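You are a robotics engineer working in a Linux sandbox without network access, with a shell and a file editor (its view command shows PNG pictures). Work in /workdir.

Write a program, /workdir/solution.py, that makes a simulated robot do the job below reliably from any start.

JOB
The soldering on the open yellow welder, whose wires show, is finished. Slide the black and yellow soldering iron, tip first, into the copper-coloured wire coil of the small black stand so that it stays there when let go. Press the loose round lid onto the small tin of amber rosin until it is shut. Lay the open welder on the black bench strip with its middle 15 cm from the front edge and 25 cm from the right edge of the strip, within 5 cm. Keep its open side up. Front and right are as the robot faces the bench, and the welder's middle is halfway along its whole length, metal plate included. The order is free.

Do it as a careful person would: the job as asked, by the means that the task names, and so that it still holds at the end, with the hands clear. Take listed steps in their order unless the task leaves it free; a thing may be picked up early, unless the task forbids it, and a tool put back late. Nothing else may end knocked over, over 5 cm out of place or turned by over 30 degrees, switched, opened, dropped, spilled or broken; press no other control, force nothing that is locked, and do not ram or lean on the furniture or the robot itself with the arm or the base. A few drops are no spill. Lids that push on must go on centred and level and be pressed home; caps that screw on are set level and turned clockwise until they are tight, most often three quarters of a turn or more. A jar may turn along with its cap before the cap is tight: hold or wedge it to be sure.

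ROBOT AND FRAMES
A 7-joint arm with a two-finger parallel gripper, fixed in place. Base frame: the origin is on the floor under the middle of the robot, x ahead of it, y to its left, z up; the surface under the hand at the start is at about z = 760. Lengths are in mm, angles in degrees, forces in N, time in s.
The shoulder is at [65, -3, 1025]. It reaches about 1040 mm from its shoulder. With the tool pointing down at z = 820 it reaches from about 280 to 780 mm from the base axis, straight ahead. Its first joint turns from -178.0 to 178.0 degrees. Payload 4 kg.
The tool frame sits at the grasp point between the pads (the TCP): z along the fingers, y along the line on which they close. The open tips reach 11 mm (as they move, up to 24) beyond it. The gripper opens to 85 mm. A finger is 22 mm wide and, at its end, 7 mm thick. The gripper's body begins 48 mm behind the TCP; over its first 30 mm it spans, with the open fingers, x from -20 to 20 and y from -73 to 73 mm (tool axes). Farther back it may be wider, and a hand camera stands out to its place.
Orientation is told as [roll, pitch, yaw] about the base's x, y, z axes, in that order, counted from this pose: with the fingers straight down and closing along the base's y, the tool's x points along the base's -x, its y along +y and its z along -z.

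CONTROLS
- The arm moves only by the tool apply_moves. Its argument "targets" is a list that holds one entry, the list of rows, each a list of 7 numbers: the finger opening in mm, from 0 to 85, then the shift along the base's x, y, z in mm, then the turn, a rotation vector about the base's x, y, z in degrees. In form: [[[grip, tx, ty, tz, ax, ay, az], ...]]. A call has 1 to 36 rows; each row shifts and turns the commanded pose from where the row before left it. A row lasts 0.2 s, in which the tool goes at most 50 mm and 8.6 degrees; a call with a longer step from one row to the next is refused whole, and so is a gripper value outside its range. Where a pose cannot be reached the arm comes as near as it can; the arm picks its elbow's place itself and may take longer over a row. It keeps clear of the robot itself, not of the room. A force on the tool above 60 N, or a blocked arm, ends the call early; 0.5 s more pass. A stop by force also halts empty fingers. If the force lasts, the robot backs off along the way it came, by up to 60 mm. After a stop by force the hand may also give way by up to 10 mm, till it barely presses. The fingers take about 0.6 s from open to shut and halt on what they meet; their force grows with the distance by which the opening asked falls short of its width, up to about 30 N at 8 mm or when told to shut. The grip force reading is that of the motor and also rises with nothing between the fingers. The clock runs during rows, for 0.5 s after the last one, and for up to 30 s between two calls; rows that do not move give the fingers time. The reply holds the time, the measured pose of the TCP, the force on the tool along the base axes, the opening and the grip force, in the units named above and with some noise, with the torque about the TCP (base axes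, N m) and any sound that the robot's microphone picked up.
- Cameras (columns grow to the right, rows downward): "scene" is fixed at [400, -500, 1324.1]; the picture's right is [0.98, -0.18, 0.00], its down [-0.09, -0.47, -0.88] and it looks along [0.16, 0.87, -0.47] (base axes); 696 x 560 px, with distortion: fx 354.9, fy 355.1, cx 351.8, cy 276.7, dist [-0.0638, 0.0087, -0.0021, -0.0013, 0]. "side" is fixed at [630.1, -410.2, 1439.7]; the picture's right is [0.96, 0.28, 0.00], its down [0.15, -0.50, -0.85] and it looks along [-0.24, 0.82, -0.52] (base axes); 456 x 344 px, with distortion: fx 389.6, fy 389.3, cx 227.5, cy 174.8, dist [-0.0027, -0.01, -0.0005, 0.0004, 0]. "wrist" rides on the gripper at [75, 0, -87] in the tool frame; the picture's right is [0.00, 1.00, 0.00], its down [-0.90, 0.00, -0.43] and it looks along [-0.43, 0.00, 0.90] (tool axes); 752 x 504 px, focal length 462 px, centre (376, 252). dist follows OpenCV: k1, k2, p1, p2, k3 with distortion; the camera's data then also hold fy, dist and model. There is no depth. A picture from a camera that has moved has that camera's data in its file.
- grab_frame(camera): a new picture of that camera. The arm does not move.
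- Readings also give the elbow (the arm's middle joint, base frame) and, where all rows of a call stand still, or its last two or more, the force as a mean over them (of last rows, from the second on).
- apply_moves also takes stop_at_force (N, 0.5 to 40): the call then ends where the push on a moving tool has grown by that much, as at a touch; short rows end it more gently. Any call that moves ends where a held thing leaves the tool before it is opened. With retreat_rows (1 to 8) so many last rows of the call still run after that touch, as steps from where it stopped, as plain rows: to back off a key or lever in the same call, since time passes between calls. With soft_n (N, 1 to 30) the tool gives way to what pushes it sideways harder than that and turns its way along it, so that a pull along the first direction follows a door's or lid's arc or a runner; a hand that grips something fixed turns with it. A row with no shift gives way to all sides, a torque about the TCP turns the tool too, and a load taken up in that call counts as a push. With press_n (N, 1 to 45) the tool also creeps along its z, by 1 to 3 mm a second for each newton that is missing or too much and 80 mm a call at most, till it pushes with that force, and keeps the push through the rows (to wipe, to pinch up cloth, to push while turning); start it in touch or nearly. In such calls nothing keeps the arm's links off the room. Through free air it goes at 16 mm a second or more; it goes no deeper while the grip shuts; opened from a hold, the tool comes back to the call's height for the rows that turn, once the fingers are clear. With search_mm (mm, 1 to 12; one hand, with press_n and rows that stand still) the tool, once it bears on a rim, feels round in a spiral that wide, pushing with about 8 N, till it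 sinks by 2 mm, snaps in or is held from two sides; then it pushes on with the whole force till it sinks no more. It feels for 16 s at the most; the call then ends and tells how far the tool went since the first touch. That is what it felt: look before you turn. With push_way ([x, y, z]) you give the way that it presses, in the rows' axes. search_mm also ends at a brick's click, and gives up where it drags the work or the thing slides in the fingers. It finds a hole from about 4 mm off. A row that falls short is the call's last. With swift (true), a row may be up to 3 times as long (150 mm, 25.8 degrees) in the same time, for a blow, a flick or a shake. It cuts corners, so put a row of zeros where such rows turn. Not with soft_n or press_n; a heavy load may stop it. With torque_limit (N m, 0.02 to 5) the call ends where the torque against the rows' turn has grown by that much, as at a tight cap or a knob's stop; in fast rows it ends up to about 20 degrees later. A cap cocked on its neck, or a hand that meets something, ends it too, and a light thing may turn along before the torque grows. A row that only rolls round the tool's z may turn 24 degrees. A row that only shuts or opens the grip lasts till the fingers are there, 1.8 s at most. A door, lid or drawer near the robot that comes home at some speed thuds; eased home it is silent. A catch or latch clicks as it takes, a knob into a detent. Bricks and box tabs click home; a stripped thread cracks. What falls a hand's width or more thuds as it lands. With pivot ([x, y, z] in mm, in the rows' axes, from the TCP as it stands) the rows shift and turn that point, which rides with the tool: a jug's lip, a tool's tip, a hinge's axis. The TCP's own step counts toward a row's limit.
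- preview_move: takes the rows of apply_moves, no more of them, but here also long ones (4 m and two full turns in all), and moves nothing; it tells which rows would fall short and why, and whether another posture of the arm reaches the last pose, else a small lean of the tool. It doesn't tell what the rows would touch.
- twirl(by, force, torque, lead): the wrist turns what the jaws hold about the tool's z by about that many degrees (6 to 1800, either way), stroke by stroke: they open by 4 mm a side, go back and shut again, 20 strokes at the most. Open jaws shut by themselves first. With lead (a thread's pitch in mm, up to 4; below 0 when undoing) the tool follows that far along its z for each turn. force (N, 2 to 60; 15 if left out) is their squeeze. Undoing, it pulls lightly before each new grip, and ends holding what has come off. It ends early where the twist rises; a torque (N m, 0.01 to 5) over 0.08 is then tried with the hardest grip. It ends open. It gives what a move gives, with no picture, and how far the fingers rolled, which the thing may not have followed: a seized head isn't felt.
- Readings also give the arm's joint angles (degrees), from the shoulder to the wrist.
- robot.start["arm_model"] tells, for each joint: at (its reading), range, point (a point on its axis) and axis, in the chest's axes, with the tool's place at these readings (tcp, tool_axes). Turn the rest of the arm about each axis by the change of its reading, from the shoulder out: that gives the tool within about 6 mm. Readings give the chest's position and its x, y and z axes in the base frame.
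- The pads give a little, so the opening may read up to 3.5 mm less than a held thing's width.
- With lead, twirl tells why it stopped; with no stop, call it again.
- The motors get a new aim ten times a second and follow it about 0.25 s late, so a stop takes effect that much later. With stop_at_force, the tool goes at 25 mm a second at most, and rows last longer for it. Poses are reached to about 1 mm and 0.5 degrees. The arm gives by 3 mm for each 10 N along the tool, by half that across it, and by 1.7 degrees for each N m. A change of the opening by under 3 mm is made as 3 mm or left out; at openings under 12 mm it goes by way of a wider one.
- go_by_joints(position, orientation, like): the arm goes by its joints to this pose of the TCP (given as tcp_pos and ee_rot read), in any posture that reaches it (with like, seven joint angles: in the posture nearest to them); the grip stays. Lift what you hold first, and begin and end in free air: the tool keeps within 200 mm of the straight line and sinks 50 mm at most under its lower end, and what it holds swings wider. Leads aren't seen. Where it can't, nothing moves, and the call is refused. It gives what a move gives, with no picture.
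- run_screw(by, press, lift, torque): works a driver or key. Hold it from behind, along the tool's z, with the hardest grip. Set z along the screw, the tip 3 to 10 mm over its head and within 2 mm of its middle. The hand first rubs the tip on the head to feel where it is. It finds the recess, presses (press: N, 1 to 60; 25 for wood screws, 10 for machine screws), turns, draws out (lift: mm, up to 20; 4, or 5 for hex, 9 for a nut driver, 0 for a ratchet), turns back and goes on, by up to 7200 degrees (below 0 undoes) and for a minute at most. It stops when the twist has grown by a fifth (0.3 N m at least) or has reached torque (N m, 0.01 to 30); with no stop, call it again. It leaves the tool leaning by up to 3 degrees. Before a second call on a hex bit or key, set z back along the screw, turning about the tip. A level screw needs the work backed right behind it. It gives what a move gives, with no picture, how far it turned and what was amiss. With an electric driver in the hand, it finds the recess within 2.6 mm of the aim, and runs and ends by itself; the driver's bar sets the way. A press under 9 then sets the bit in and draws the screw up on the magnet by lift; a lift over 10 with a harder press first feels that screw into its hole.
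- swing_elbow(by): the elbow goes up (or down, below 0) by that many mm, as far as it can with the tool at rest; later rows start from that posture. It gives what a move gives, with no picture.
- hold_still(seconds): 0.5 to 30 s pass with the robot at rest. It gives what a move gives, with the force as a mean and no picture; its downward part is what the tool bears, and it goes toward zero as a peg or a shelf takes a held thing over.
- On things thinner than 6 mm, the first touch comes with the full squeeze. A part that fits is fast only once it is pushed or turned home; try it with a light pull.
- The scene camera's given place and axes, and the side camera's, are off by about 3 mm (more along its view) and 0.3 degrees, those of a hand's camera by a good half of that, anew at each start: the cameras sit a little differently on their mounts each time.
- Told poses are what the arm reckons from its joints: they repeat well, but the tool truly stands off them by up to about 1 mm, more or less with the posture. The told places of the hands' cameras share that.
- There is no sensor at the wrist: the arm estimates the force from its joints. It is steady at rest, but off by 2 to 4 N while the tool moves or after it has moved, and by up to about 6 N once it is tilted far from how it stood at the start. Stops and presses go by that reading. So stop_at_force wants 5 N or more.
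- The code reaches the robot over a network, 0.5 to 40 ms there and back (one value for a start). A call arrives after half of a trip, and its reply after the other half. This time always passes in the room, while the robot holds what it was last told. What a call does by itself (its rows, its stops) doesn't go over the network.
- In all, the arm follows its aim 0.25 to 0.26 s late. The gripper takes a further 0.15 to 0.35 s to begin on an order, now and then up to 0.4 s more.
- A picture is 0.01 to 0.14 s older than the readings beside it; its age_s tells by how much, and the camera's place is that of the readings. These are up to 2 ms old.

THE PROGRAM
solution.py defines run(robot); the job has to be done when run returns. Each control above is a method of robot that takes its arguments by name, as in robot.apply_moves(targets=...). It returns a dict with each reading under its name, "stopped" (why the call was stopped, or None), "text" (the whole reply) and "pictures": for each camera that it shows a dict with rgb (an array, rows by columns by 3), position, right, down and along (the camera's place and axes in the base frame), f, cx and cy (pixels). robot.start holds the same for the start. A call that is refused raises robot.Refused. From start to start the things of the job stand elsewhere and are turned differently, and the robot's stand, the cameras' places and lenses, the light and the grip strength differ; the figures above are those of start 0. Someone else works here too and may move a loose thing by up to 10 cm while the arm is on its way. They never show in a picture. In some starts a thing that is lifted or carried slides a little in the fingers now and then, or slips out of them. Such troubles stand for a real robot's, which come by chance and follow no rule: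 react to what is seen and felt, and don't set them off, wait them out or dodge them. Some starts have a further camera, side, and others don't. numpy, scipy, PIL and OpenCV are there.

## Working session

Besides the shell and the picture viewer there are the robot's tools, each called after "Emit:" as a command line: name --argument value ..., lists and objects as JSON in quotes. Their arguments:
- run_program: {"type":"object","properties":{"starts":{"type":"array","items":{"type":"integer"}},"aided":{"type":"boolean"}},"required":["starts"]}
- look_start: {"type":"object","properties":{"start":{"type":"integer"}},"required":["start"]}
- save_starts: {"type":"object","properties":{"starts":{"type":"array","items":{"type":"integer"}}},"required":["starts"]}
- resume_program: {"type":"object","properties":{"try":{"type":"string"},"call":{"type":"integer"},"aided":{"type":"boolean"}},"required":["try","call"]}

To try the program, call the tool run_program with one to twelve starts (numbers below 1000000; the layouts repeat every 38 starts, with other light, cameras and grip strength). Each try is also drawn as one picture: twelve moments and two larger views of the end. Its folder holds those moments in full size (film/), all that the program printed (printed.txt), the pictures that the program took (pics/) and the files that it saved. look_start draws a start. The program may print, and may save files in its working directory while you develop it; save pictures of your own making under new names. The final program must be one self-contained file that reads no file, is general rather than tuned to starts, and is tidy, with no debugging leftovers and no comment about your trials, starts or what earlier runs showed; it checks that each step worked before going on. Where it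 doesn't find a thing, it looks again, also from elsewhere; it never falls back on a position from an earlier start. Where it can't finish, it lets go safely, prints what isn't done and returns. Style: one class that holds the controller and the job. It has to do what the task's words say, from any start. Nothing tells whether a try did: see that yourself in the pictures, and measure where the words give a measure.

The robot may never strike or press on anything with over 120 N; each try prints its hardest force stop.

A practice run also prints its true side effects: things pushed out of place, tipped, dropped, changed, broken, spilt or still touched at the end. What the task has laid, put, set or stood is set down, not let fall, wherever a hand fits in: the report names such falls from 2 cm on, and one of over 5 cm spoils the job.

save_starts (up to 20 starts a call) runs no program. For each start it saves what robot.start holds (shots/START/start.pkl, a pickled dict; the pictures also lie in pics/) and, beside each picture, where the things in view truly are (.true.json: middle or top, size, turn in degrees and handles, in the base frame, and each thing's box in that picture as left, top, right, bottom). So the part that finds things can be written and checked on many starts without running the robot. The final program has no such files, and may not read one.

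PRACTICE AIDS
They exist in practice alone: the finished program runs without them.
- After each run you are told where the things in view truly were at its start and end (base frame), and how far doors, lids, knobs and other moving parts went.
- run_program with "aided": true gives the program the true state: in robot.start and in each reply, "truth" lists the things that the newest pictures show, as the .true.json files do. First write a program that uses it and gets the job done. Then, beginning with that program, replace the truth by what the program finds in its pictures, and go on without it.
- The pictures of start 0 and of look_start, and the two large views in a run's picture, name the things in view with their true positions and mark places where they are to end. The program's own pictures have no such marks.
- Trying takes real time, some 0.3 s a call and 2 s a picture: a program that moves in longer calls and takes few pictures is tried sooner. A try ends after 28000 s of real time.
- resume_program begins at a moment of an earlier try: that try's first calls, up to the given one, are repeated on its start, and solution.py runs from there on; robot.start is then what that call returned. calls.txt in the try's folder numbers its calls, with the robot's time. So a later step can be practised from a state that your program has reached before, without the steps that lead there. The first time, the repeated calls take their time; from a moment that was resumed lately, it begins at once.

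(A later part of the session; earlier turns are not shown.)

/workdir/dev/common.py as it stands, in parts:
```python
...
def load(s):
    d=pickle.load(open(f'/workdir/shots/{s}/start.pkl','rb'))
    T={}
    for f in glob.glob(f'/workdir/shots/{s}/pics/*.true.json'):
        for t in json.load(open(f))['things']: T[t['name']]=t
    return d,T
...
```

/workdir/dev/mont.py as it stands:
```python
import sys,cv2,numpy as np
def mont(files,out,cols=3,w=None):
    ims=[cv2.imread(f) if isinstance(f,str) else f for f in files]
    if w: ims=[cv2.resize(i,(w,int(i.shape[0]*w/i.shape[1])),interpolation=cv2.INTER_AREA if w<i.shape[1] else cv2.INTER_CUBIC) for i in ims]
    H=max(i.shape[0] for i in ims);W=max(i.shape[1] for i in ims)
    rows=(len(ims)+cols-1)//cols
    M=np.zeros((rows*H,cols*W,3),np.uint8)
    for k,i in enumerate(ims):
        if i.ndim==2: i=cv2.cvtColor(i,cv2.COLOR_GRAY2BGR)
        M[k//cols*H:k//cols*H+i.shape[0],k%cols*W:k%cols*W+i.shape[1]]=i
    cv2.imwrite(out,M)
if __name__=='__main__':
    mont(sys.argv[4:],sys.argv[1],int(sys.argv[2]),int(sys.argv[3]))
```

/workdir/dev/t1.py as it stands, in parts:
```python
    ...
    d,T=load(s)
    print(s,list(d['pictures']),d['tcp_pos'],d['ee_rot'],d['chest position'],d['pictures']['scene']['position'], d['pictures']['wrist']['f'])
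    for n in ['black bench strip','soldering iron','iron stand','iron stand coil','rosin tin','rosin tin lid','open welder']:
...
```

```bash
cd /workdir; grep -v -E '^(chest|elbow|joints allow|joint angles|ee_rot|ft_torque|t:)' runs/004_start0/printed.txt | sed -e "s/| joint angles.*//" -e "s/'//g" -e 's/ None \[\]//' | cut -c1-230 | head -120; python3 - <<'E'
import sys; sys.path.insert(0,'dev')
from common import *
S=pickle.load(open('runs/004_start0/shots.pkl','rb'))
print([(i,s['tag']) for i,s in enumerate(S)])
mont([np.ascontiguousarray(s['pic']['rgb'][...,::-1]) for s in S if s['tag'] in ('iron_held','iron_aim','iron_in','iron_left','tin','lid_held','lid_over','lid_done','welder_pre','welder_held')]+[np.ascontiguousarray(S[i]['pic']['rgb'][60:460,:600,::-1]) for i in (3,10)],'pics/a.png',3,540)
E
```

```text
go [ 283.8  361.9 1074.7] -> [283.7, 361.9, 1074.8] [-0.2, 0.1, -70.2] F [-0.3, 0.5, 0.2] q [63.5, 15.7, 7.5, 82.7, -2.2, 81.9, 53.9] 2.4
go [259.7 473.7 952.4] -> [259.6, 473.6, 952.5] [0.3, 13.9, -135.8] F [0.4, 2.0, -0.9] q [85.0, 24.9, 20.3, 95.7, -3.6, 48.1, -21.2] 4.7
go [494.4 266.5 887. ] -> [495.1, 266.1, 888.0] [0.1, 34.9, -35.7] F [-0.2, 2.1, 1.1] q [-3.8, 58.4, -44.3, 67.0, 5.4, 80.9, 113.6] 8.2
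grip t: 9.4 | tcp_pos: [494.8, 266.6, 887.8] | ee_rot: [0.1, 34.9, -35.8] | contact_force: [-0.4, 2.3, 1.8] | mean force: [-0.37, 2.33, 1.66] | ft_torque: [-0.41, -0.2, 0.33] | gripper_width: 50.4 | gripper_force: 0.1 
go [494.4 266.5 807. ] -> [493.8, 266.7, 806.2] [0.0, 35.0, -35.7] F [-0.2, 3.5, 0.4] q [-3.4, 64.8, -42.3, 70.0, 8.0, 72.7, 116.0] 10.3
go [494.4 266.5 787. ] -> [494.6, 266.3, 787.3] [0.0, 35.0, -35.8] F [0.1, 2.1, 1.8] q [-3.2, 66.5, -41.7, 70.1, 8.6, 71.1, 116.6] 11.3
grip t: 13.1 | tcp_pos: [494.6, 266.2, 787.5] | ee_rot: [0.0, 35.0, -35.8] | contact_force: [-0.1, 2.0, 1.4] | mean force: [-0.02, 2.1, 1.59] | ft_torque: [-0.38, 0.1, 0.42] | gripper_width: 20.4 | gripper_force: 29.6 
   T soldering iron {centre: [461.0, 290.0, 773.0], yaw: 54.0, tilt: 92, foot_top_z: [755.0, 791.0]}
go [494.6 266.2 847.5] -> [494.8, 265.9, 847.7] [0.0, 34.8, -35.9] F [-0.6, 2.7, -0.1] q [-3.7, 61.4, -43.4, 68.8, 6.8, 76.6, 114.7] 14.3
   T soldering iron {centre: [462.0, 289.0, 833.0], yaw: 54.0, tilt: 92, foot_top_z: [815.0, 851.0]}
tcp_pos: [494.6, 266.1, 847.2]
contact_force: [-0.6, 2.6, -0.1]
mean force: [-0.54, 2.61, -0.13]
gripper_width: 20.4
gripper_force: 29.6
go [494.8 265.9 917.7] -> [495.3, 266.5, 917.4] [0.0, 34.8, -35.8] F [-2.0, 4.0, -1.4] q [-3.6, 56.4, -45.1, 65.0, 4.6, 84.3, 112.4] 16.6
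go [184.9 401.5 934.1] -> [184.7, 400.7, 933.9] [0.1, 0.1, -136.3] F [-1.0, 1.4, -0.4] q [78.0, 21.7, 7.4, 101.6, -3.2, 56.9, -25.7] 20.0
   T soldering iron {centre: [202.0, 417.0, 899.0], yaw: -51.0, tilt: 57, foot_top_z: [831.0, 967.0]}
   T iron stand {centre: [297.0, 509.0, 804.0], yaw: -45.0, tilt: 0, foot_top_z: [760.0, 849.0]}
go [200.  416.1 920.5] -> [199.8, 416.3, 921.1] [-0.1, 0.0, -136.2] F [0.4, 0.7, -2.8] q [76.3, 24.9, 7.1, 99.1, -3.7, 56.1, -23.9] 21.9
   T soldering iron {centre: [218.0, 433.0, 886.0], yaw: -51.0, tilt: 57, foot_top_z: [818.0, 954.0]}
   T iron stand {centre: [297.0, 509.0, 804.0], yaw: -45.0, tilt: 0, foot_top_z: [760.0, 849.0]}
go [218.1 433.5 904.1] -> [218.1, 433.2, 903.3] [0.0, -0.1, -135.6] F [-0.6, 1.3, -1.5] q [74.4, 28.9, 6.8, 96.1, -4.1, 55.3, -21.7] 23.8
   T soldering iron {centre: [236.0, 450.0, 868.0], yaw: -51.0, tilt: 57, foot_top_z: [800.0, 936.0]}
   T iron stand {centre: [297.0, 509.0, 804.0], yaw: -45.0, tilt: 0, foot_top_z: [760.0, 849.0]}
go [233.2 448.1 890.5] -> [233.0, 448.7, 890.7] [0.0, -0.2, -136.1] F [0.0, 0.4, -0.1] q [73.1, 32.2, 6.8, 92.9, -4.5, 55.4, -20.9] 25.3
   T soldering iron {centre: [251.0, 465.0, 856.0], yaw: -51.0, tilt: 57, foot_top_z: [788.0, 924.0]}
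   T iron stand {centre: [297.0, 509.0, 804.0], yaw: -45.0, tilt: 0, foot_top_z: [760.0, 849.0]}
go [242.2 456.8 882.3] -> [242.5, 456.5, 882.6] [-0.3, 0.2, -136.0] F [-0.9, 0.7, -0.3] q [72.2, 33.8, 6.6, 91.8, -4.7, 54.4, -20.0] 26.6
   T soldering iron {centre: [261.0, 474.0, 848.0], yaw: -51.0, tilt: 57, foot_top_z: [780.0, 915.0]}
   T iron stand {centre: [297.0, 509.0, 804.0], yaw: -45.0, tilt: 0, foot_top_z: [760.0, 849.0]}
go [245.9 460.3 879.1] -> [246.0, 460.3, 879.2] [0.4, 0.1, -136.1] F [1.0, 0.3, -2.3] q [72.4, 34.7, 6.9, 90.7, -4.3, 54.9, -20.4] 27.6
   T soldering iron {centre: [264.0, 477.0, 844.0], yaw: -51.0, tilt: 57, foot_top_z: [777.0, 912.0]}
   T iron stand {centre: [297.0, 509.0, 804.0], yaw: -45.0, tilt: 0, foot_top_z: [760.0, 849.0]}
grip t: 28.9 | tcp_pos: [245.9, 460.5, 879.1] | ee_rot: [0.4, 0.2, -136.1] | contact_force: [-0.8, 0.4, -0.7] | mean force: [-0.38, 0.37, -1.25] | ft_torque: [-0.12, -0.03, 0.16] | gripper_width: 50.0 | gripper_force: 0.0 
   T soldering iron {centre: [265.0, 479.0, 840.0], yaw: -50.0, tilt: 60, foot_top_z: [777.0, 903.0]}
   T iron stand {centre: [297.0, 509.0, 804.0], yaw: -45.0, tilt: 0, foot_top_z: [760.0, 849.0]}
go [245.9 460.5 979.1] -> [245.9, 460.7, 979.4] [0.4, 0.2, -136.0] F [-0.2, 0.9, 0.7] q [72.4, 28.4, 6.8, 81.4, -3.0, 70.3, -21.5] 30.2
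grip t: 31.4 | tcp_pos: [245.9, 460.7, 979.3] | ee_rot: [0.4, 0.2, -136.0] | contact_force: [-0.2, 0.9, 0.6] | mean force: [-0.2, 0.92, 0.7] | ft_torque: [-0.28, -0.07, 0.02] | gripper_width: 84.8 | gripper_force: 0.1 
   T soldering iron {centre: [265.0, 479.0, 840.0], yaw: -50.0, tilt: 60, foot_top_z: [777.0, 903.0]}
   T iron stand {centre: [297.0, 509.0, 804.0], yaw: -45.0, tilt: 0, foot_top_z: [760.0, 849.0]}
go [125. 513. 970.] -> [124.5, 513.1, 969.9] [0.0, 10.0, -97.2] F [0.9, 1.4, -0.8] q [80.5, 25.1, -3.2, 89.6, 1.7, 55.3, -1.3] 33.0
go [ 57. 580. 850.] -> [57.1, 580.3, 849.6] [-0.4, -0.2, -44.6] F [0.4, 0.7, 1.4] q [82.3, 48.2, -15.4, 71.6, 12.7, 62.2, 36.6] 35.0
go [ 57. 580. 790.] -> [56.9, 580.0, 790.2] [0.2, 0.1, -44.7] F [-1.0, 1.2, -0.3] q [82.7, 52.4, -14.5, 75.3, 14.2, 53.9, 35.2] 36.0
go [ 57.  580.  778.5] -> [58.1, 579.9, 777.9] [0.1, 0.1, -44.7] F [0.1, 0.7, 0.8] q [82.7, 53.4, -14.3, 75.7, 14.5, 52.5, 35.1] 37.1
grip t: 38.8 | tcp_pos: [56.9, 580.0, 779.1] | ee_rot: [-0.1, -0.1, -44.7] | contact_force: [0.3, 1.6, -0.9] | mean force: [-0.22, 1.15, 0.42] | ft_torque: [-0.36, 0.05, 0.13] | gripper_width: 64.8 | gripper_force: 29.6 
   T rosin tin lid {centre: [57.0, 580.0, 764.0], yaw: -45.0, tilt: 0, foot_top_z: [760.0, 768.0]}
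go [ 57. 580. 815.] -> [57.1, 580.4, 814.4] [0.1, 0.0, -44.1] F [-0.2, 0.8, 0.3] q [83.0, 50.4, -14.0, 74.2, 12.9, 56.9, 36.8] 39.9
   T rosin tin lid {centre: [57.0, 580.0, 799.0], yaw: -44.0, tilt: 0, foot_top_z: [795.0, 804.0]}
go [125. 513. 815.] -> [125.3, 511.9, 815.4] [0.1, 0.1, -44.6] F [-0.3, 0.9, 0.1] q [73.6, 43.5, -14.9, 89.5, 13.6, 48.7, 41.8] 41.5
go [125. 513. 803.] -> [125.3, 513.6, 801.5] [0.0, -0.1, -44.6] F [-0.6, 0.1, 0.2] q [73.9, 45.0, -14.5, 89.6, 14.1, 47.2, 41.4] 42.4
   T rosin tin lid {centre: [125.0, 513.0, 787.0], yaw: -45.0, tilt: 0, foot_top_z: [783.0, 791.0]}
   T rosin tin {centre: [133.0, 449.0, 770.0], yaw: -166.0, tilt: 0, foot_top_z: [760.0, 780.0]}
go [125. 513. 785.] -> [124.8, 513.0, 786.3] [0.0, -0.1, -44.6] F [-1.8, 1.4, 0.5] q [74.1, 46.4, -14.2, 90.3, 14.6, 45.2, 40.9] 44.8
   T rosin tin lid {centre: [125.0, 513.0, 771.0], yaw: -45.0, tilt: 0, foot_top_z: [767.0, 776.0]}
   T rosin tin {centre: [133.0, 449.0, 770.0], yaw: -166.0, tilt: 0, foot_top_z: [760.0, 780.0]}
tcp_pos: [124.8, 513.2, 778.5]
contact_force: [-0.6, -7.8, 24.4]
mean force: [-0.54, -6.06, 19.39]
gripper_width: 64.8
gripper_force: 30.1
   T rosin tin lid {centre: [125.0, 513.0, 764.0], yaw: -45.0, tilt: 0, foot_top_z: [760.0, 768.0]}
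   T rosin tin {centre: [133.0, 449.0, 770.0], yaw: -166.0, tilt: 0, foot_top_z: [760.0, 780.0]}
go [124.8 513.2 783.5] -> [124.8, 512.8, 778.5] [0.1, 0.0, -44.6] F [-1.7, -5.2, 18.8] q [74.1, 47.1, -14.2, 90.6, 15.0, 44.1, 40.7] 48.0
grip t: 49.6 | tcp_pos: [124.9, 513.4, 778.5] | ee_rot: [0.1, -0.1, -44.6] | contact_force: [-0.8, 0.9, 1.1] | mean force: [-0.72, 0.87, 1.26] | ft_torque: [-0.21, -0.08, 0.08] | gripper_width: 85.3 | gripper_force: 0.0 
go [125. 513. 830.] -> [125.0, 512.3, 822.3] [0.1, 0.0, -44.6] F [0.8, 0.6, -1.0] q [73.3, 43.0, -15.6, 89.2, 14.0, 49.7, 41.4] 50.5
grip t: 52.3 | tcp_pos: [125.5, 512.4, 821.9] | ee_rot: [-0.1, 0.2, -45.1] | contact_force: [-0.9, 0.3, 0.1] | mean force: [-0.76, 0.42, 0.07] | ft_torque: [-0.12, -0.05, 0.13] | gripper_width: 0.0 | gripper_force: 24.6 
go [125. 513. 795.] -> [124.8, 513.6, 794.2] [-0.1, 0.2, -44.6] F [-0.1, 1.0, 0.1] q [73.4, 45.7, -15.2, 90.0, 14.7, 46.2, 41.0] 54.7
tcp_pos: [124.5, 513.8, 791.8]
contact_force: [-1.8, -14.2, 46.4]
mean force: [-1.31, -10.68, 36.34]
gripper_width: 0.0
gripper_force: 19.3
   T rosin tin lid {centre: [125.0, 514.0, 764.0], yaw: -45.0, tilt: 0, foot_top_z: [760.0, 768.0]}
   T rosin tin {centre: [133.0, 449.0, 770.0], yaw: -166.0, tilt: 0, foot_top_z: [760.0, 780.0]}
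go [125. 513. 900.] -> [124.4, 512.2, 875.3] [0.0, -0.1, -44.3] F [0.5, 0.8, -1.8] q [72.1, 38.9, -17.8, 85.9, 13.2, 57.3, 42.3] 58.8
grip t: 60.3 | tcp_pos: [124.8, 512.3, 875.4] | ee_rot: [-0.4, -0.4, -44.6] | contact_force: [0.7, 0.8, -0.1] | mean force: [0.34, 1.13, -0.23] | ft_torque: [-0.33, 0.24, 0.16] | gripper_width: 85.3 | gripper_force: 0.1 
   T rosin tin lid {centre: [125.0, 514.0, 764.0], yaw: -45.0, tilt: 0, foot_top_z: [760.0, 768.0]}
   T rosin tin {centre: [133.0, 449.0, 770.0], yaw: -166.0, tilt: 0, foot_top_z: [760.0, 780.0]}
go [ 125.  513. 1000.] -> [125.2, 512.7, 999.6] [0.1, 0.6, -44.5] F [-0.4, 1.0, 0.3] q [70.7, 31.7, -20.3, 74.1, 10.5, 75.6, 44.8] 61.5
go [ 539.9  223.9 1006. ] -> [539.9, 224.7, 1005.3] [-0.1, 19.6, -135.0] F [-2.0, 0.0, 0.0] q [23.5, 20.1, 4.6, 93.1, -13.2, 49.9, 32.6] 65.2
go [634.9 368.8 855. ] -> [635.4, 368.1, 856.2] [0.1, 0.3, 148.0] F [-1.0, 1.8, -0.6] q [39.6, 63.2, 24.9, 37.9, -21.9, 81.8, -56.5] 67.8
go [634.9 368.8 785. ] -> [634.8, 368.3, 784.5] [-0.3, 0.0, 147.7] F [-0.7, 1.0, -0.3] q [39.9, 66.6, 23.5, 43.8, -22.8, 72.5, -55.3] 70.1
grip t: 71.9 | tcp_pos: [634.8, 369.1, 785.3] | ee_rot: [-0.5, -0.3, 147.7] | contact_force: [-0.2, 2.2, 3.3] | mean force: [-0.27, 1.83, 1.02] | ft_torque: [-0.12, 0.0, -0.09] | gripper_width: 62.9 | gripper_force: 30.3 
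   T open welder {centre: [645.0, 328.0, 786.0], yaw: -34.0, tilt: 7, foot_top_z: [742.0, 829.0]}
go [634.9 368.8 810. ] -> [635.4, 368.2, 809.1] [0.2, 0.1, 148.1] F [0.1, 0.6, -3.3] q [39.7, 65.6, 23.8, 41.3, -22.0, 76.2, -55.7] 73.3
   T open welder {centre: [646.0, 328.0, 810.0], yaw: -34.0, tilt: 7, foot_top_z: [765.0, 855.0]}
tcp_pos: [635.5, 368.2, 808.9]
contact_force: [0.2, 0.5, -3.2]
mean force: [0.12, 0.51, -3.23]
gripper_width: 62.9
gripper_force: 30.0
go [483.5 279.4 810. ] -> [482.7, 278.7, 810.3] [0.2, 0.1, 148.2] F [-1.0, 1.1, -4.1] q [48.7, 43.4, 25.1, 92.8, -22.5, 49.0, -46.5] 77.0
   T open welder {centre: [493.0, 238.0, 811.0], yaw: -34.0, tilt: 7, foot_top_z: [766.0, 857.0]}
go [483.5 279.4 785. ] -> [483.8, 279.8, 785.5] [0.2, 0.0, 148.1] F [-0.4, 1.6, -2.4] q [47.9, 45.9, 23.8, 93.3, -23.7, 46.0, -45.7] 78.7
   T open welder {centre: [494.0, 239.0, 787.0], yaw: -34.0, tilt: 7, foot_top_z: [742.0, 832.0]}
grip t: 80.0 | tcp_pos: [483.8, 279.8, 785.7] | ee_rot: [0.2, 0.0, 148.1] | contact_force: [-0.5, 1.7, 0.4] | mean force: [-0.45, 1.42, -0.33] | ft_torque: [-0.42, -0.15, 0.21] | gripper_width: 85.3 | gripper_force: 0.0 
go [483.8 279.8 935.7] -> [483.1, 279.8, 934.1] [0.2, 0.0, 148.1] F [-0.6, 0.6, -0.5] q [50.4, 33.8, 28.1, 84.2, -16.5, 66.3, -51.5] 82.1
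   T open welder {centre: [494.0, 239.0, 786.0], yaw: -34.0, tilt: 7, foot_top_z: [742.0, 829.0]}
[(0, 'stand'), (1, 'iron_pre'), (2, 'iron_held'), (3, 's'), (4, 'iron_up'), (5, 'iron_aim'), (6, 's'), (7, 's'), (8, 'iron_in'), (9, 'iron_left'), (10, 's'), (11, 'tin'), (12, 'lid_pre'), (13, 'lid_held'), (14, 'lid_over'), (15, 'lid_on'), (16, 'lid_done'), (17, 'welder'), (18, 'welder_pre'), (19, 'welder_held'), (20, 'welder_up'), (21, 's'), (22, 'end')]
```

View /workdir/pics/a.png

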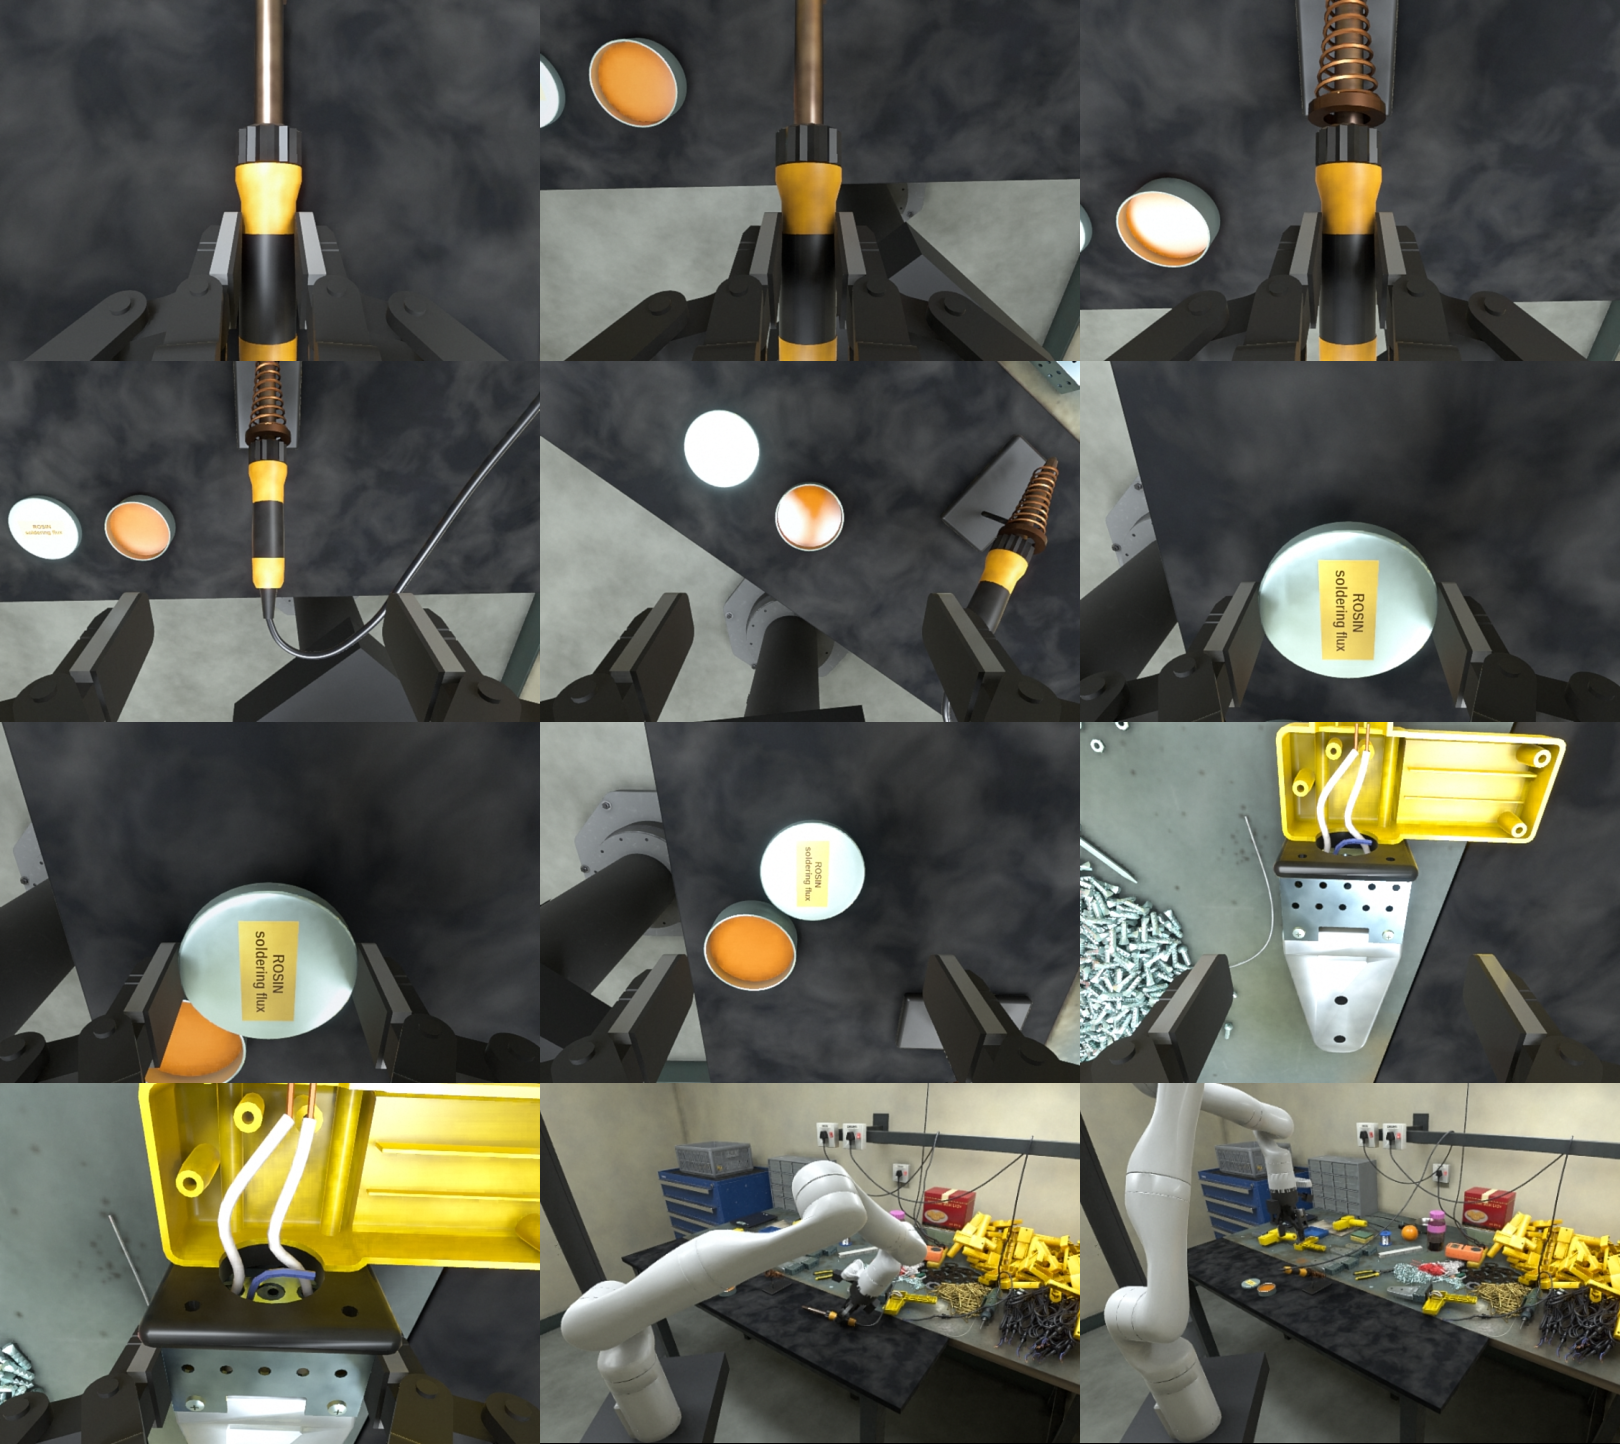

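```bash
cd /workdir; python3 - <<'E'
import sys; sys.path.insert(0,'dev')
from common import *
S=pickle.load(open('runs/004_start0/shots.pkl','rb'))
for s in S:
    print(s['tag'],s['p'],[(t['name'],t.get('centre')) for t in s['truth'] if t['name'] in('rosin tin',)],[t for t in s['truth'] if t['name']=='iron cord'])
E
```

```text
stand [259.6 473.6 952.5] [('rosin tin', [125.0, 513.0, 770.0])] []
iron_pre [495.1 266.1 888. ] [('rosin tin', [125.0, 513.0, 770.0])] []
iron_held [494.6 266.2 787.5] [('rosin tin', [125.0, 513.0, 770.0])] []
s [494.6 266.2 787.5] [('rosin tin', [125.0, 513.0, 770.0])] []
iron_up [494.8 265.9 847.7] [('rosin tin', [125.0, 513.0, 770.0])] []
iron_aim [184.7 400.7 933.9] [('rosin tin', [125.0, 513.0, 770.0])] [{'name': 'iron cord', 'centre': [553.0, 568.0, 1095.0], 'corners': [[512.0, 816.0, 1190.0], [136.0, 350.0, 960.0], [151.0, 325.0, 971.0], [813.0, 643.0, 1233.0]], 'top_z': 1254.0}]
s [184.7 400.7 933.9] [('rosin tin', [125.0, 513.0, 770.0])] [{'name': 'iron cord', 'centre': [553.0, 567.0, 1095.0], 'corners': [[512.0, 816.0, 1190.0], [136.0, 350.0, 960.0], [150.0, 325.0, 971.0], [813.0, 642.0, 1232.0]], 'top_z': 1254.0}]
s [184.7 400.7 933.9] [('rosin tin', [125.0, 513.0, 770.0])] [{'name': 'iron cord', 'centre': [553.0, 566.0, 1095.0], 'corners': [[512.0, 816.0, 1190.0], [136.0, 350.0, 960.0], [150.0, 325.0, 971.0], [813.0, 642.0, 1232.0]], 'top_z': 1254.0}]
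iron_in [246.  460.3 879.2] [('rosin tin', [125.0, 513.0, 770.0])] [{'name': 'iron cord', 'centre': [579.0, 585.0, 1060.0], 'corners': [[512.0, 816.0, 1190.0], [198.0, 410.0, 906.0], [219.0, 378.0, 916.0], [807.0, 635.0, 1238.0]], 'top_z': 1254.0}]
iron_left [245.9 460.7 979.3] [('rosin tin', [125.0, 513.0, 770.0])] [{'name': 'iron cord', 'centre': [579.0, 584.0, 1059.0], 'corners': [[512.0, 816.0, 1190.0], [197.0, 409.0, 896.0], [218.0, 377.0, 906.0], [807.0, 635.0, 1238.0]], 'top_z': 1254.0}]
s [245.9 460.7 979.3] [('rosin tin', [125.0, 513.0, 770.0])] [{'name': 'iron cord', 'centre': [579.0, 584.0, 1059.0], 'corners': [[512.0, 816.0, 1190.0], [197.0, 409.0, 896.0], [218.0, 377.0, 906.0], [807.0, 635.0, 1238.0]], 'top_z': 1254.0}]
tin [124.5 513.1 969.9] [('rosin tin', [125.0, 513.0, 770.0])] []
lid_pre [ 57.1 580.3 849.6] [('rosin tin', [125.0, 513.0, 770.0])] []
lid_held [ 57.1 580.4 814.4] [('rosin tin', [133.0, 449.0, 770.0])] []
lid_over [125.3 513.6 801.5] [('rosin tin', [133.0, 449.0, 770.0])] []
lid_on [125.  512.3 822.3] [('rosin tin', [133.0, 449.0, 770.0])] []
lid_done [124.8 512.3 875.4] [('rosin tin', [133.0, 449.0, 770.0])] []
welder [ 539.9  224.7 1005.3] [('rosin tin', [133.0, 449.0, 770.0])] [{'name': 'iron cord', 'centre': [579.0, 584.0, 1059.0], 'corners': [[512.0, 816.0, 1190.0], [197.0, 409.0, 896.0], [218.0, 377.0, 906.0], [807.0, 635.0, 1238.0]], 'top_z': 1254.0}]
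welder_pre [635.4 368.1 856.2] [('rosin tin', [133.0, 449.0, 770.0])] []
welder_held [634.8 369.1 785.3] [('rosin tin', [133.0, 449.0, 770.0])] []
welder_up [635.4 368.2 809.1] [('rosin tin', [133.0, 449.0, 770.0])] []
s [635.4 368.2 809.1] [('rosin tin', [133.0, 449.0, 770.0])] []
end [483.1 279.8 934.1] [('rosin tin', [133.0, 449.0, 770.0])] [{'name': 'iron cord', 'centre': [579.0, 584.0, 1059.0], 'corners': [[512.0, 816.0, 1190.0], [197.0, 409.0, 896.0], [218.0, 377.0, 906.0], [807.0, 635.0, 1238.0]], 'top_z': 1254.0}]
```

```bash
cd /workdir/dev; cat > t4.py <<'E'
from common import *
ims=[]
for s in (0,4,6,9):
    d,T=load(s); im=d['pictures']['wrist']['rgb'][310:504,:,::-1]
    im=np.hstack([im[:,40:240],im[:,512:712]])
    im=(255*(im/255.)**0.6).astype(np.uint8)
    im=cv2.resize(im,None,fx=2,fy=2,interpolation=cv2.INTER_CUBIC)
    ims.append(im)
mont(ims,'../pics/a.png',2)
E
python3 t4.py
```

```text
(no output)
```

View /workdir/pics/a.png

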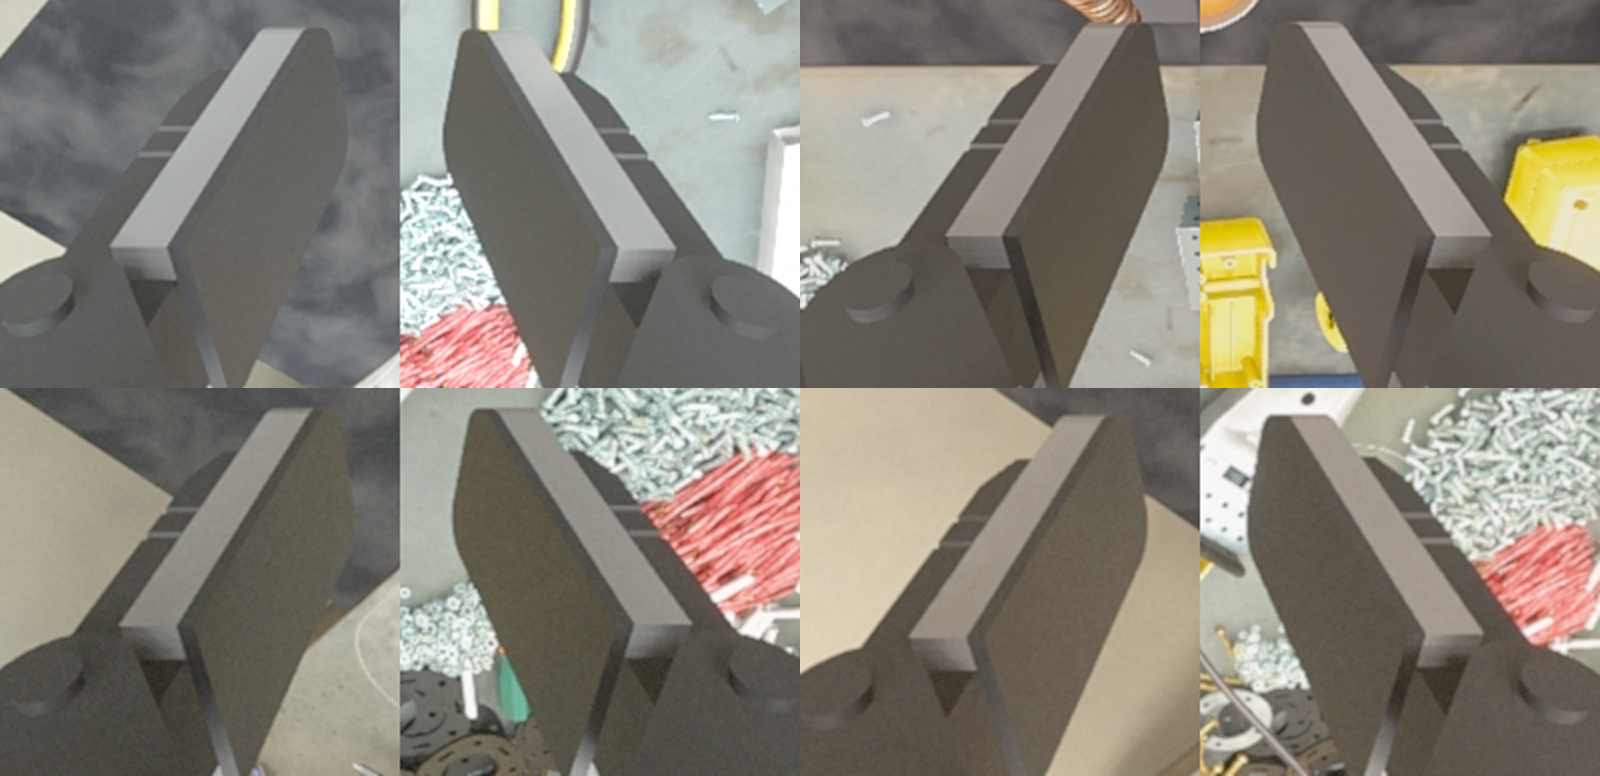

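```bash
cd /workdir; cat > dev/ctl.py <<'E'
import numpy as np, cv2, pickle, time
from scipy.spatial.transform import Rotation as Rot
np.set_printoptions(suppress=True,precision=1)
R0=np.diag([-1.,1,-1])
def unit(v): v=np.asarray(v,float); return v/np.linalg.norm(v)
def dirv(a): return np.array([np.cos(np.radians(a)),np.sin(np.radians(a)),0])
def tool(az,tilt=0):
    d=dirv(az); up=np.array([0,0,1.]); t=np.radians(tilt)
    z=-up*np.cos(t)+d*np.sin(t); x=d*np.cos(t)+up*np.sin(t)
    return np.column_stack([x,np.cross(z,x),z])
STD={'stopped','text','t','tcp_pos','ee_rot','contact_force','mean force','ft_torque','gripper_width','gripper_force','joint angles','elbow','chest position','chest axes','truth','pictures',"joints allow a turn about the tool's z of"}
class C:
    def __init__(s,robot):
        s.r=robot; s.T={}; s.held=None; s.take(robot.start); s.shots=[]; s.grip=85; s.sync()
    def sync(s): s.cp=s.p.copy(); s.cR=s.R.copy()
    def truth(s,o):
        for t in o.get('truth',[]) or []:
            n=t['name']
            if n in s.T and n!=s.held and n in('rosin tin','rosin tin lid','soldering iron','iron stand','open welder') and np.linalg.norm(np.subtract(t['centre'],s.T[n]['centre']))>3:
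                print('!! MOVED',n,s.T[n]['centre'],s.T[n]['yaw'],'->',t['centre'],t['yaw'],t['tilt'],'tcp',s.p)
            s.T[n]=t
    def take(s,o,tag=''):
        s.o=o
        if 'tcp_pos' in o:
            s.p=np.array(o['tcp_pos'],float); s.R=Rot.from_euler('xyz',o['ee_rot'],degrees=True).as_matrix()@R0
        s.truth(o)
        h=''
        if s.held:
            t=s.T[s.held]; h=f"{s.held} rel {s.R.T@(t['centre']-s.p)} z {t['centre'][2]} yaw {t['yaw']} tilt {t['tilt']}"
        ex={k:v for k,v in o.items() if k not in STD and k!='arm_model'}
        if tag: print(o['t'],tag,s.p,'err',s.p-s.cp,'F',np.array(o.get('mean force',o['contact_force'])),'w',o['gripper_width'],o['gripper_force'],h,'!! %s %s'%(o['stopped'],ex) if o['stopped'] or ex else '')
        return o
    def go(s,p,R=None,v=45,w=8,still=2,tag='go',**k):
        R=s.cR if R is None else R; p=np.asarray(p,float)
        d=p-s.cp; rv=Rot.from_matrix(R@s.cR.T).as_rotvec(degrees=True)
        n=int(max(1,np.ceil(np.linalg.norm(d)/v),np.ceil(np.linalg.norm(rv)/w)))
        rows=[[s.grip,*(d/n),*(rv/n)]]*n+[[s.grip,0,0,0,0,0,0]]*still
        s.cp,s.cR=p,R
        for i in range(0,len(rows),36):
            o=s.take(s.r.apply_moves(targets=[[[float(x) for x in r] for r in rows[i:i+36]]],**k),tag)
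            if o['stopped']: s.sync(); break
        if np.linalg.norm(s.p-s.cp)>2.5: s.sync()
        return o
    def setgrip(s,g,n=1):
        s.grip=g
        return s.take(s.r.apply_moves(targets=[[[g,0,0,0,0,0,0]]*n]),'grip')
    def shot(s,tag,cam='wrist'):
        o=s.r.grab_frame(camera=cam); s.truth(o)
        s.shots.append(dict(tag=tag,pic=o['pictures'][cam],truth=dict(s.T),p=s.p,R=s.R,w=s.o['gripper_width'])); return o
    def look(s,tag,tgt,az,tilt,h,back=0):
        R=tool(az,tilt); cam=np.array([tgt[0],tgt[1],760+h])+back*dirv(az)
        s.go(cam-R@np.array([75,0,-87.]),R,tag='look '+tag); print('    q',s.o['joint angles']); return s.shot(tag)
    def save(s): pickle.dump(s.shots,open('shots.pkl','wb'))
E
cat > dev/aided.py <<'E'
UP=np.array([0,0,1.])
raz=lambda p:np.degrees(np.arctan2(p[1],p[0]-60))
def run(robot):
    c=C(robot)
    try: job(c,robot)
    finally: c.save()
def job(c,robot):
    S=c.T['black bench strip']; f=S['yaw']+90; sc=np.array(S['top']); r=dirv(f-90); n=dirv(f)
    q7=robot.start['joint angles'][6]
    c.go(c.p,tool(180-np.sign(q7)*70))
    c.look('first',np.array([60,0,0])+520*dirv(raz(c.p)),raz(c.p),20,430)
    for t in (480,150,-200):
        p=sc+t*r+50*n; c.look('survey',p,(raz(p)+f)/2,20,400)
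    # lid
    P=lambda k:np.array(c.T[k]['centre'],float)
    c.look('stand',P('iron stand'),f,14,240)
    tin=P('rosin tin'); lid=P('rosin tin lid')
    R=tool(raz(tin),0)
    c.look('lid',lid,raz(tin),0,210,50); lid=P('rosin tin lid')
    c.go([*lid[:2],800],R); c.shot('lid_pre'); lid=P('rosin tin lid'); c.go([*lid[:2],778.5],R,v=8); c.take(robot.hold_still(seconds=1),'still'); c.held='rosin tin lid'; c.setgrip(0); c.shot('lid_grip')
    c.go([*lid[:2],815],R,v=20)
    for i in range(2):
        tin=P('rosin tin'); c.go(np.array([*tin[:2],815])-54*R[:,0],R,v=20); c.shot('tin_aim')
        if np.linalg.norm(tin-P('rosin tin'))<3: break
    tin=P('rosin tin')-(P('rosin tin lid')-c.p)
    c.go([*tin[:2],803],R,v=15); c.take(robot.hold_still(seconds=1),'still'); c.shot('lid_over')
    c.go([*tin[:2],788],R,v=1.5,stop_at_force=6,tag='lid down')
    c.take(robot.apply_moves(targets=[[[0,0,0,0,0,0,0]]*8],press_n=15),'press')
    c.setgrip(80); c.go(c.cp+[0,0,30]); c.go([*tin[:2],830],R); c.shot('lid_on');c.setgrip(0)
    c.go([*tin[:2],798],R,v=3,stop_at_force=6,tag='touch')
    c.take(robot.apply_moves(targets=[[[0,0,0,0,0,0,0]]*12],press_n=45),'press'); print(c.T['rosin tin lid'],c.T['rosin tin'])
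    c.go(c.cp+[0,0,100]); c.held=None; c.setgrip(85); c.look('closed',tin,raz(tin),0,210,50)
    c.go(c.cp+[0,0,80])
    # iron
    I=c.T['soldering iron']; az=I['yaw']+90; a=dirv(az); tau=35
    R=tool(az,tau)
    c.look('iron',P('soldering iron'),az,tau,260,-40)
    I=c.T['soldering iron']; az=I['yaw']+90; a=dirv(az); R=tool(az,tau)
    low=24*np.cos(np.radians(tau))+11*np.sin(np.radians(tau))
    g=np.array(I['centre'])-a*42; g[2]=760+low
    c.grip=50
    c.go(g+[0,0,35],R); c.shot('iron_pre'); c.go(g,v=10); c.held='soldering iron'; c.setgrip(0); c.shot('iron_grip')
    tip=P('soldering iron')+a*103+[0,0,3.6]
    tipT=c.R.T@(tip-c.p); tipT[1]=0
    c.go(c.cp+[0,0,35],v=20); c.shot('iron_up')
    st=np.array(c.T['iron stand coil']['top']); caz=c.T['iron stand coil']['yaw']+180
    inc=33; u=dirv(caz)*np.cos(np.radians(inc))-UP*np.sin(np.radians(inc)); mouth=st-73*u
    Ri=tool(caz,tau-inc-2)
    c.go(c.cp+[0,0,70],v=25)
    c.go(mouth-15*u-Ri@tipT,Ri,v=30); c.shot('iron_aim')
    for d in (10,50,86):
        c.go(mouth+d*u-Ri@tipT,Ri,v=5,stop_at_force=6,tag='in')
        c.shot('iron_in')
    c.setgrip(50); c.held=None
    c.go(c.cp+[0,0,80]); c.grip=85; c.look('iron_left',mouth,caz,14,310)
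    # welder
    c.go(sc+400*r-50*n+[0,0,240],tool(f,20))
    c.look('welder',P('open welder'),f,25,330,-60)
    W=c.T['open welder']; ex=dirv(W['yaw']+2); ey=dirv(W['yaw']+92); wc=np.array(W['centre'])
    g=wc-30*ex+25*ey; g[2]=785
    R=tool(W['yaw']+2,0)
    c.go(g+[0,0,70],R); print('    q',c.o['joint angles']); c.shot('welder_pre'); c.go(g,R,v=15); c.held='open welder'; c.setgrip(0)
    c.go(g+[0,0,20],R,v=8); c.shot('welder_up')
    goal=sc+420*r+15*n
    d=goal-wc; d[2]=0
    c.go(g+d+[0,0,20],R,v=20); c.shot('welder_over')
    c.go(g+d,R,v=5,stop_at_force=8); c.setgrip(85); c.held=None; c.go(c.cp+[0,0,100]); c.look('welder_end',goal,f,20,330)
E
cat dev/ctl.py dev/aided.py > solution.py
```

```text
(no output)
```

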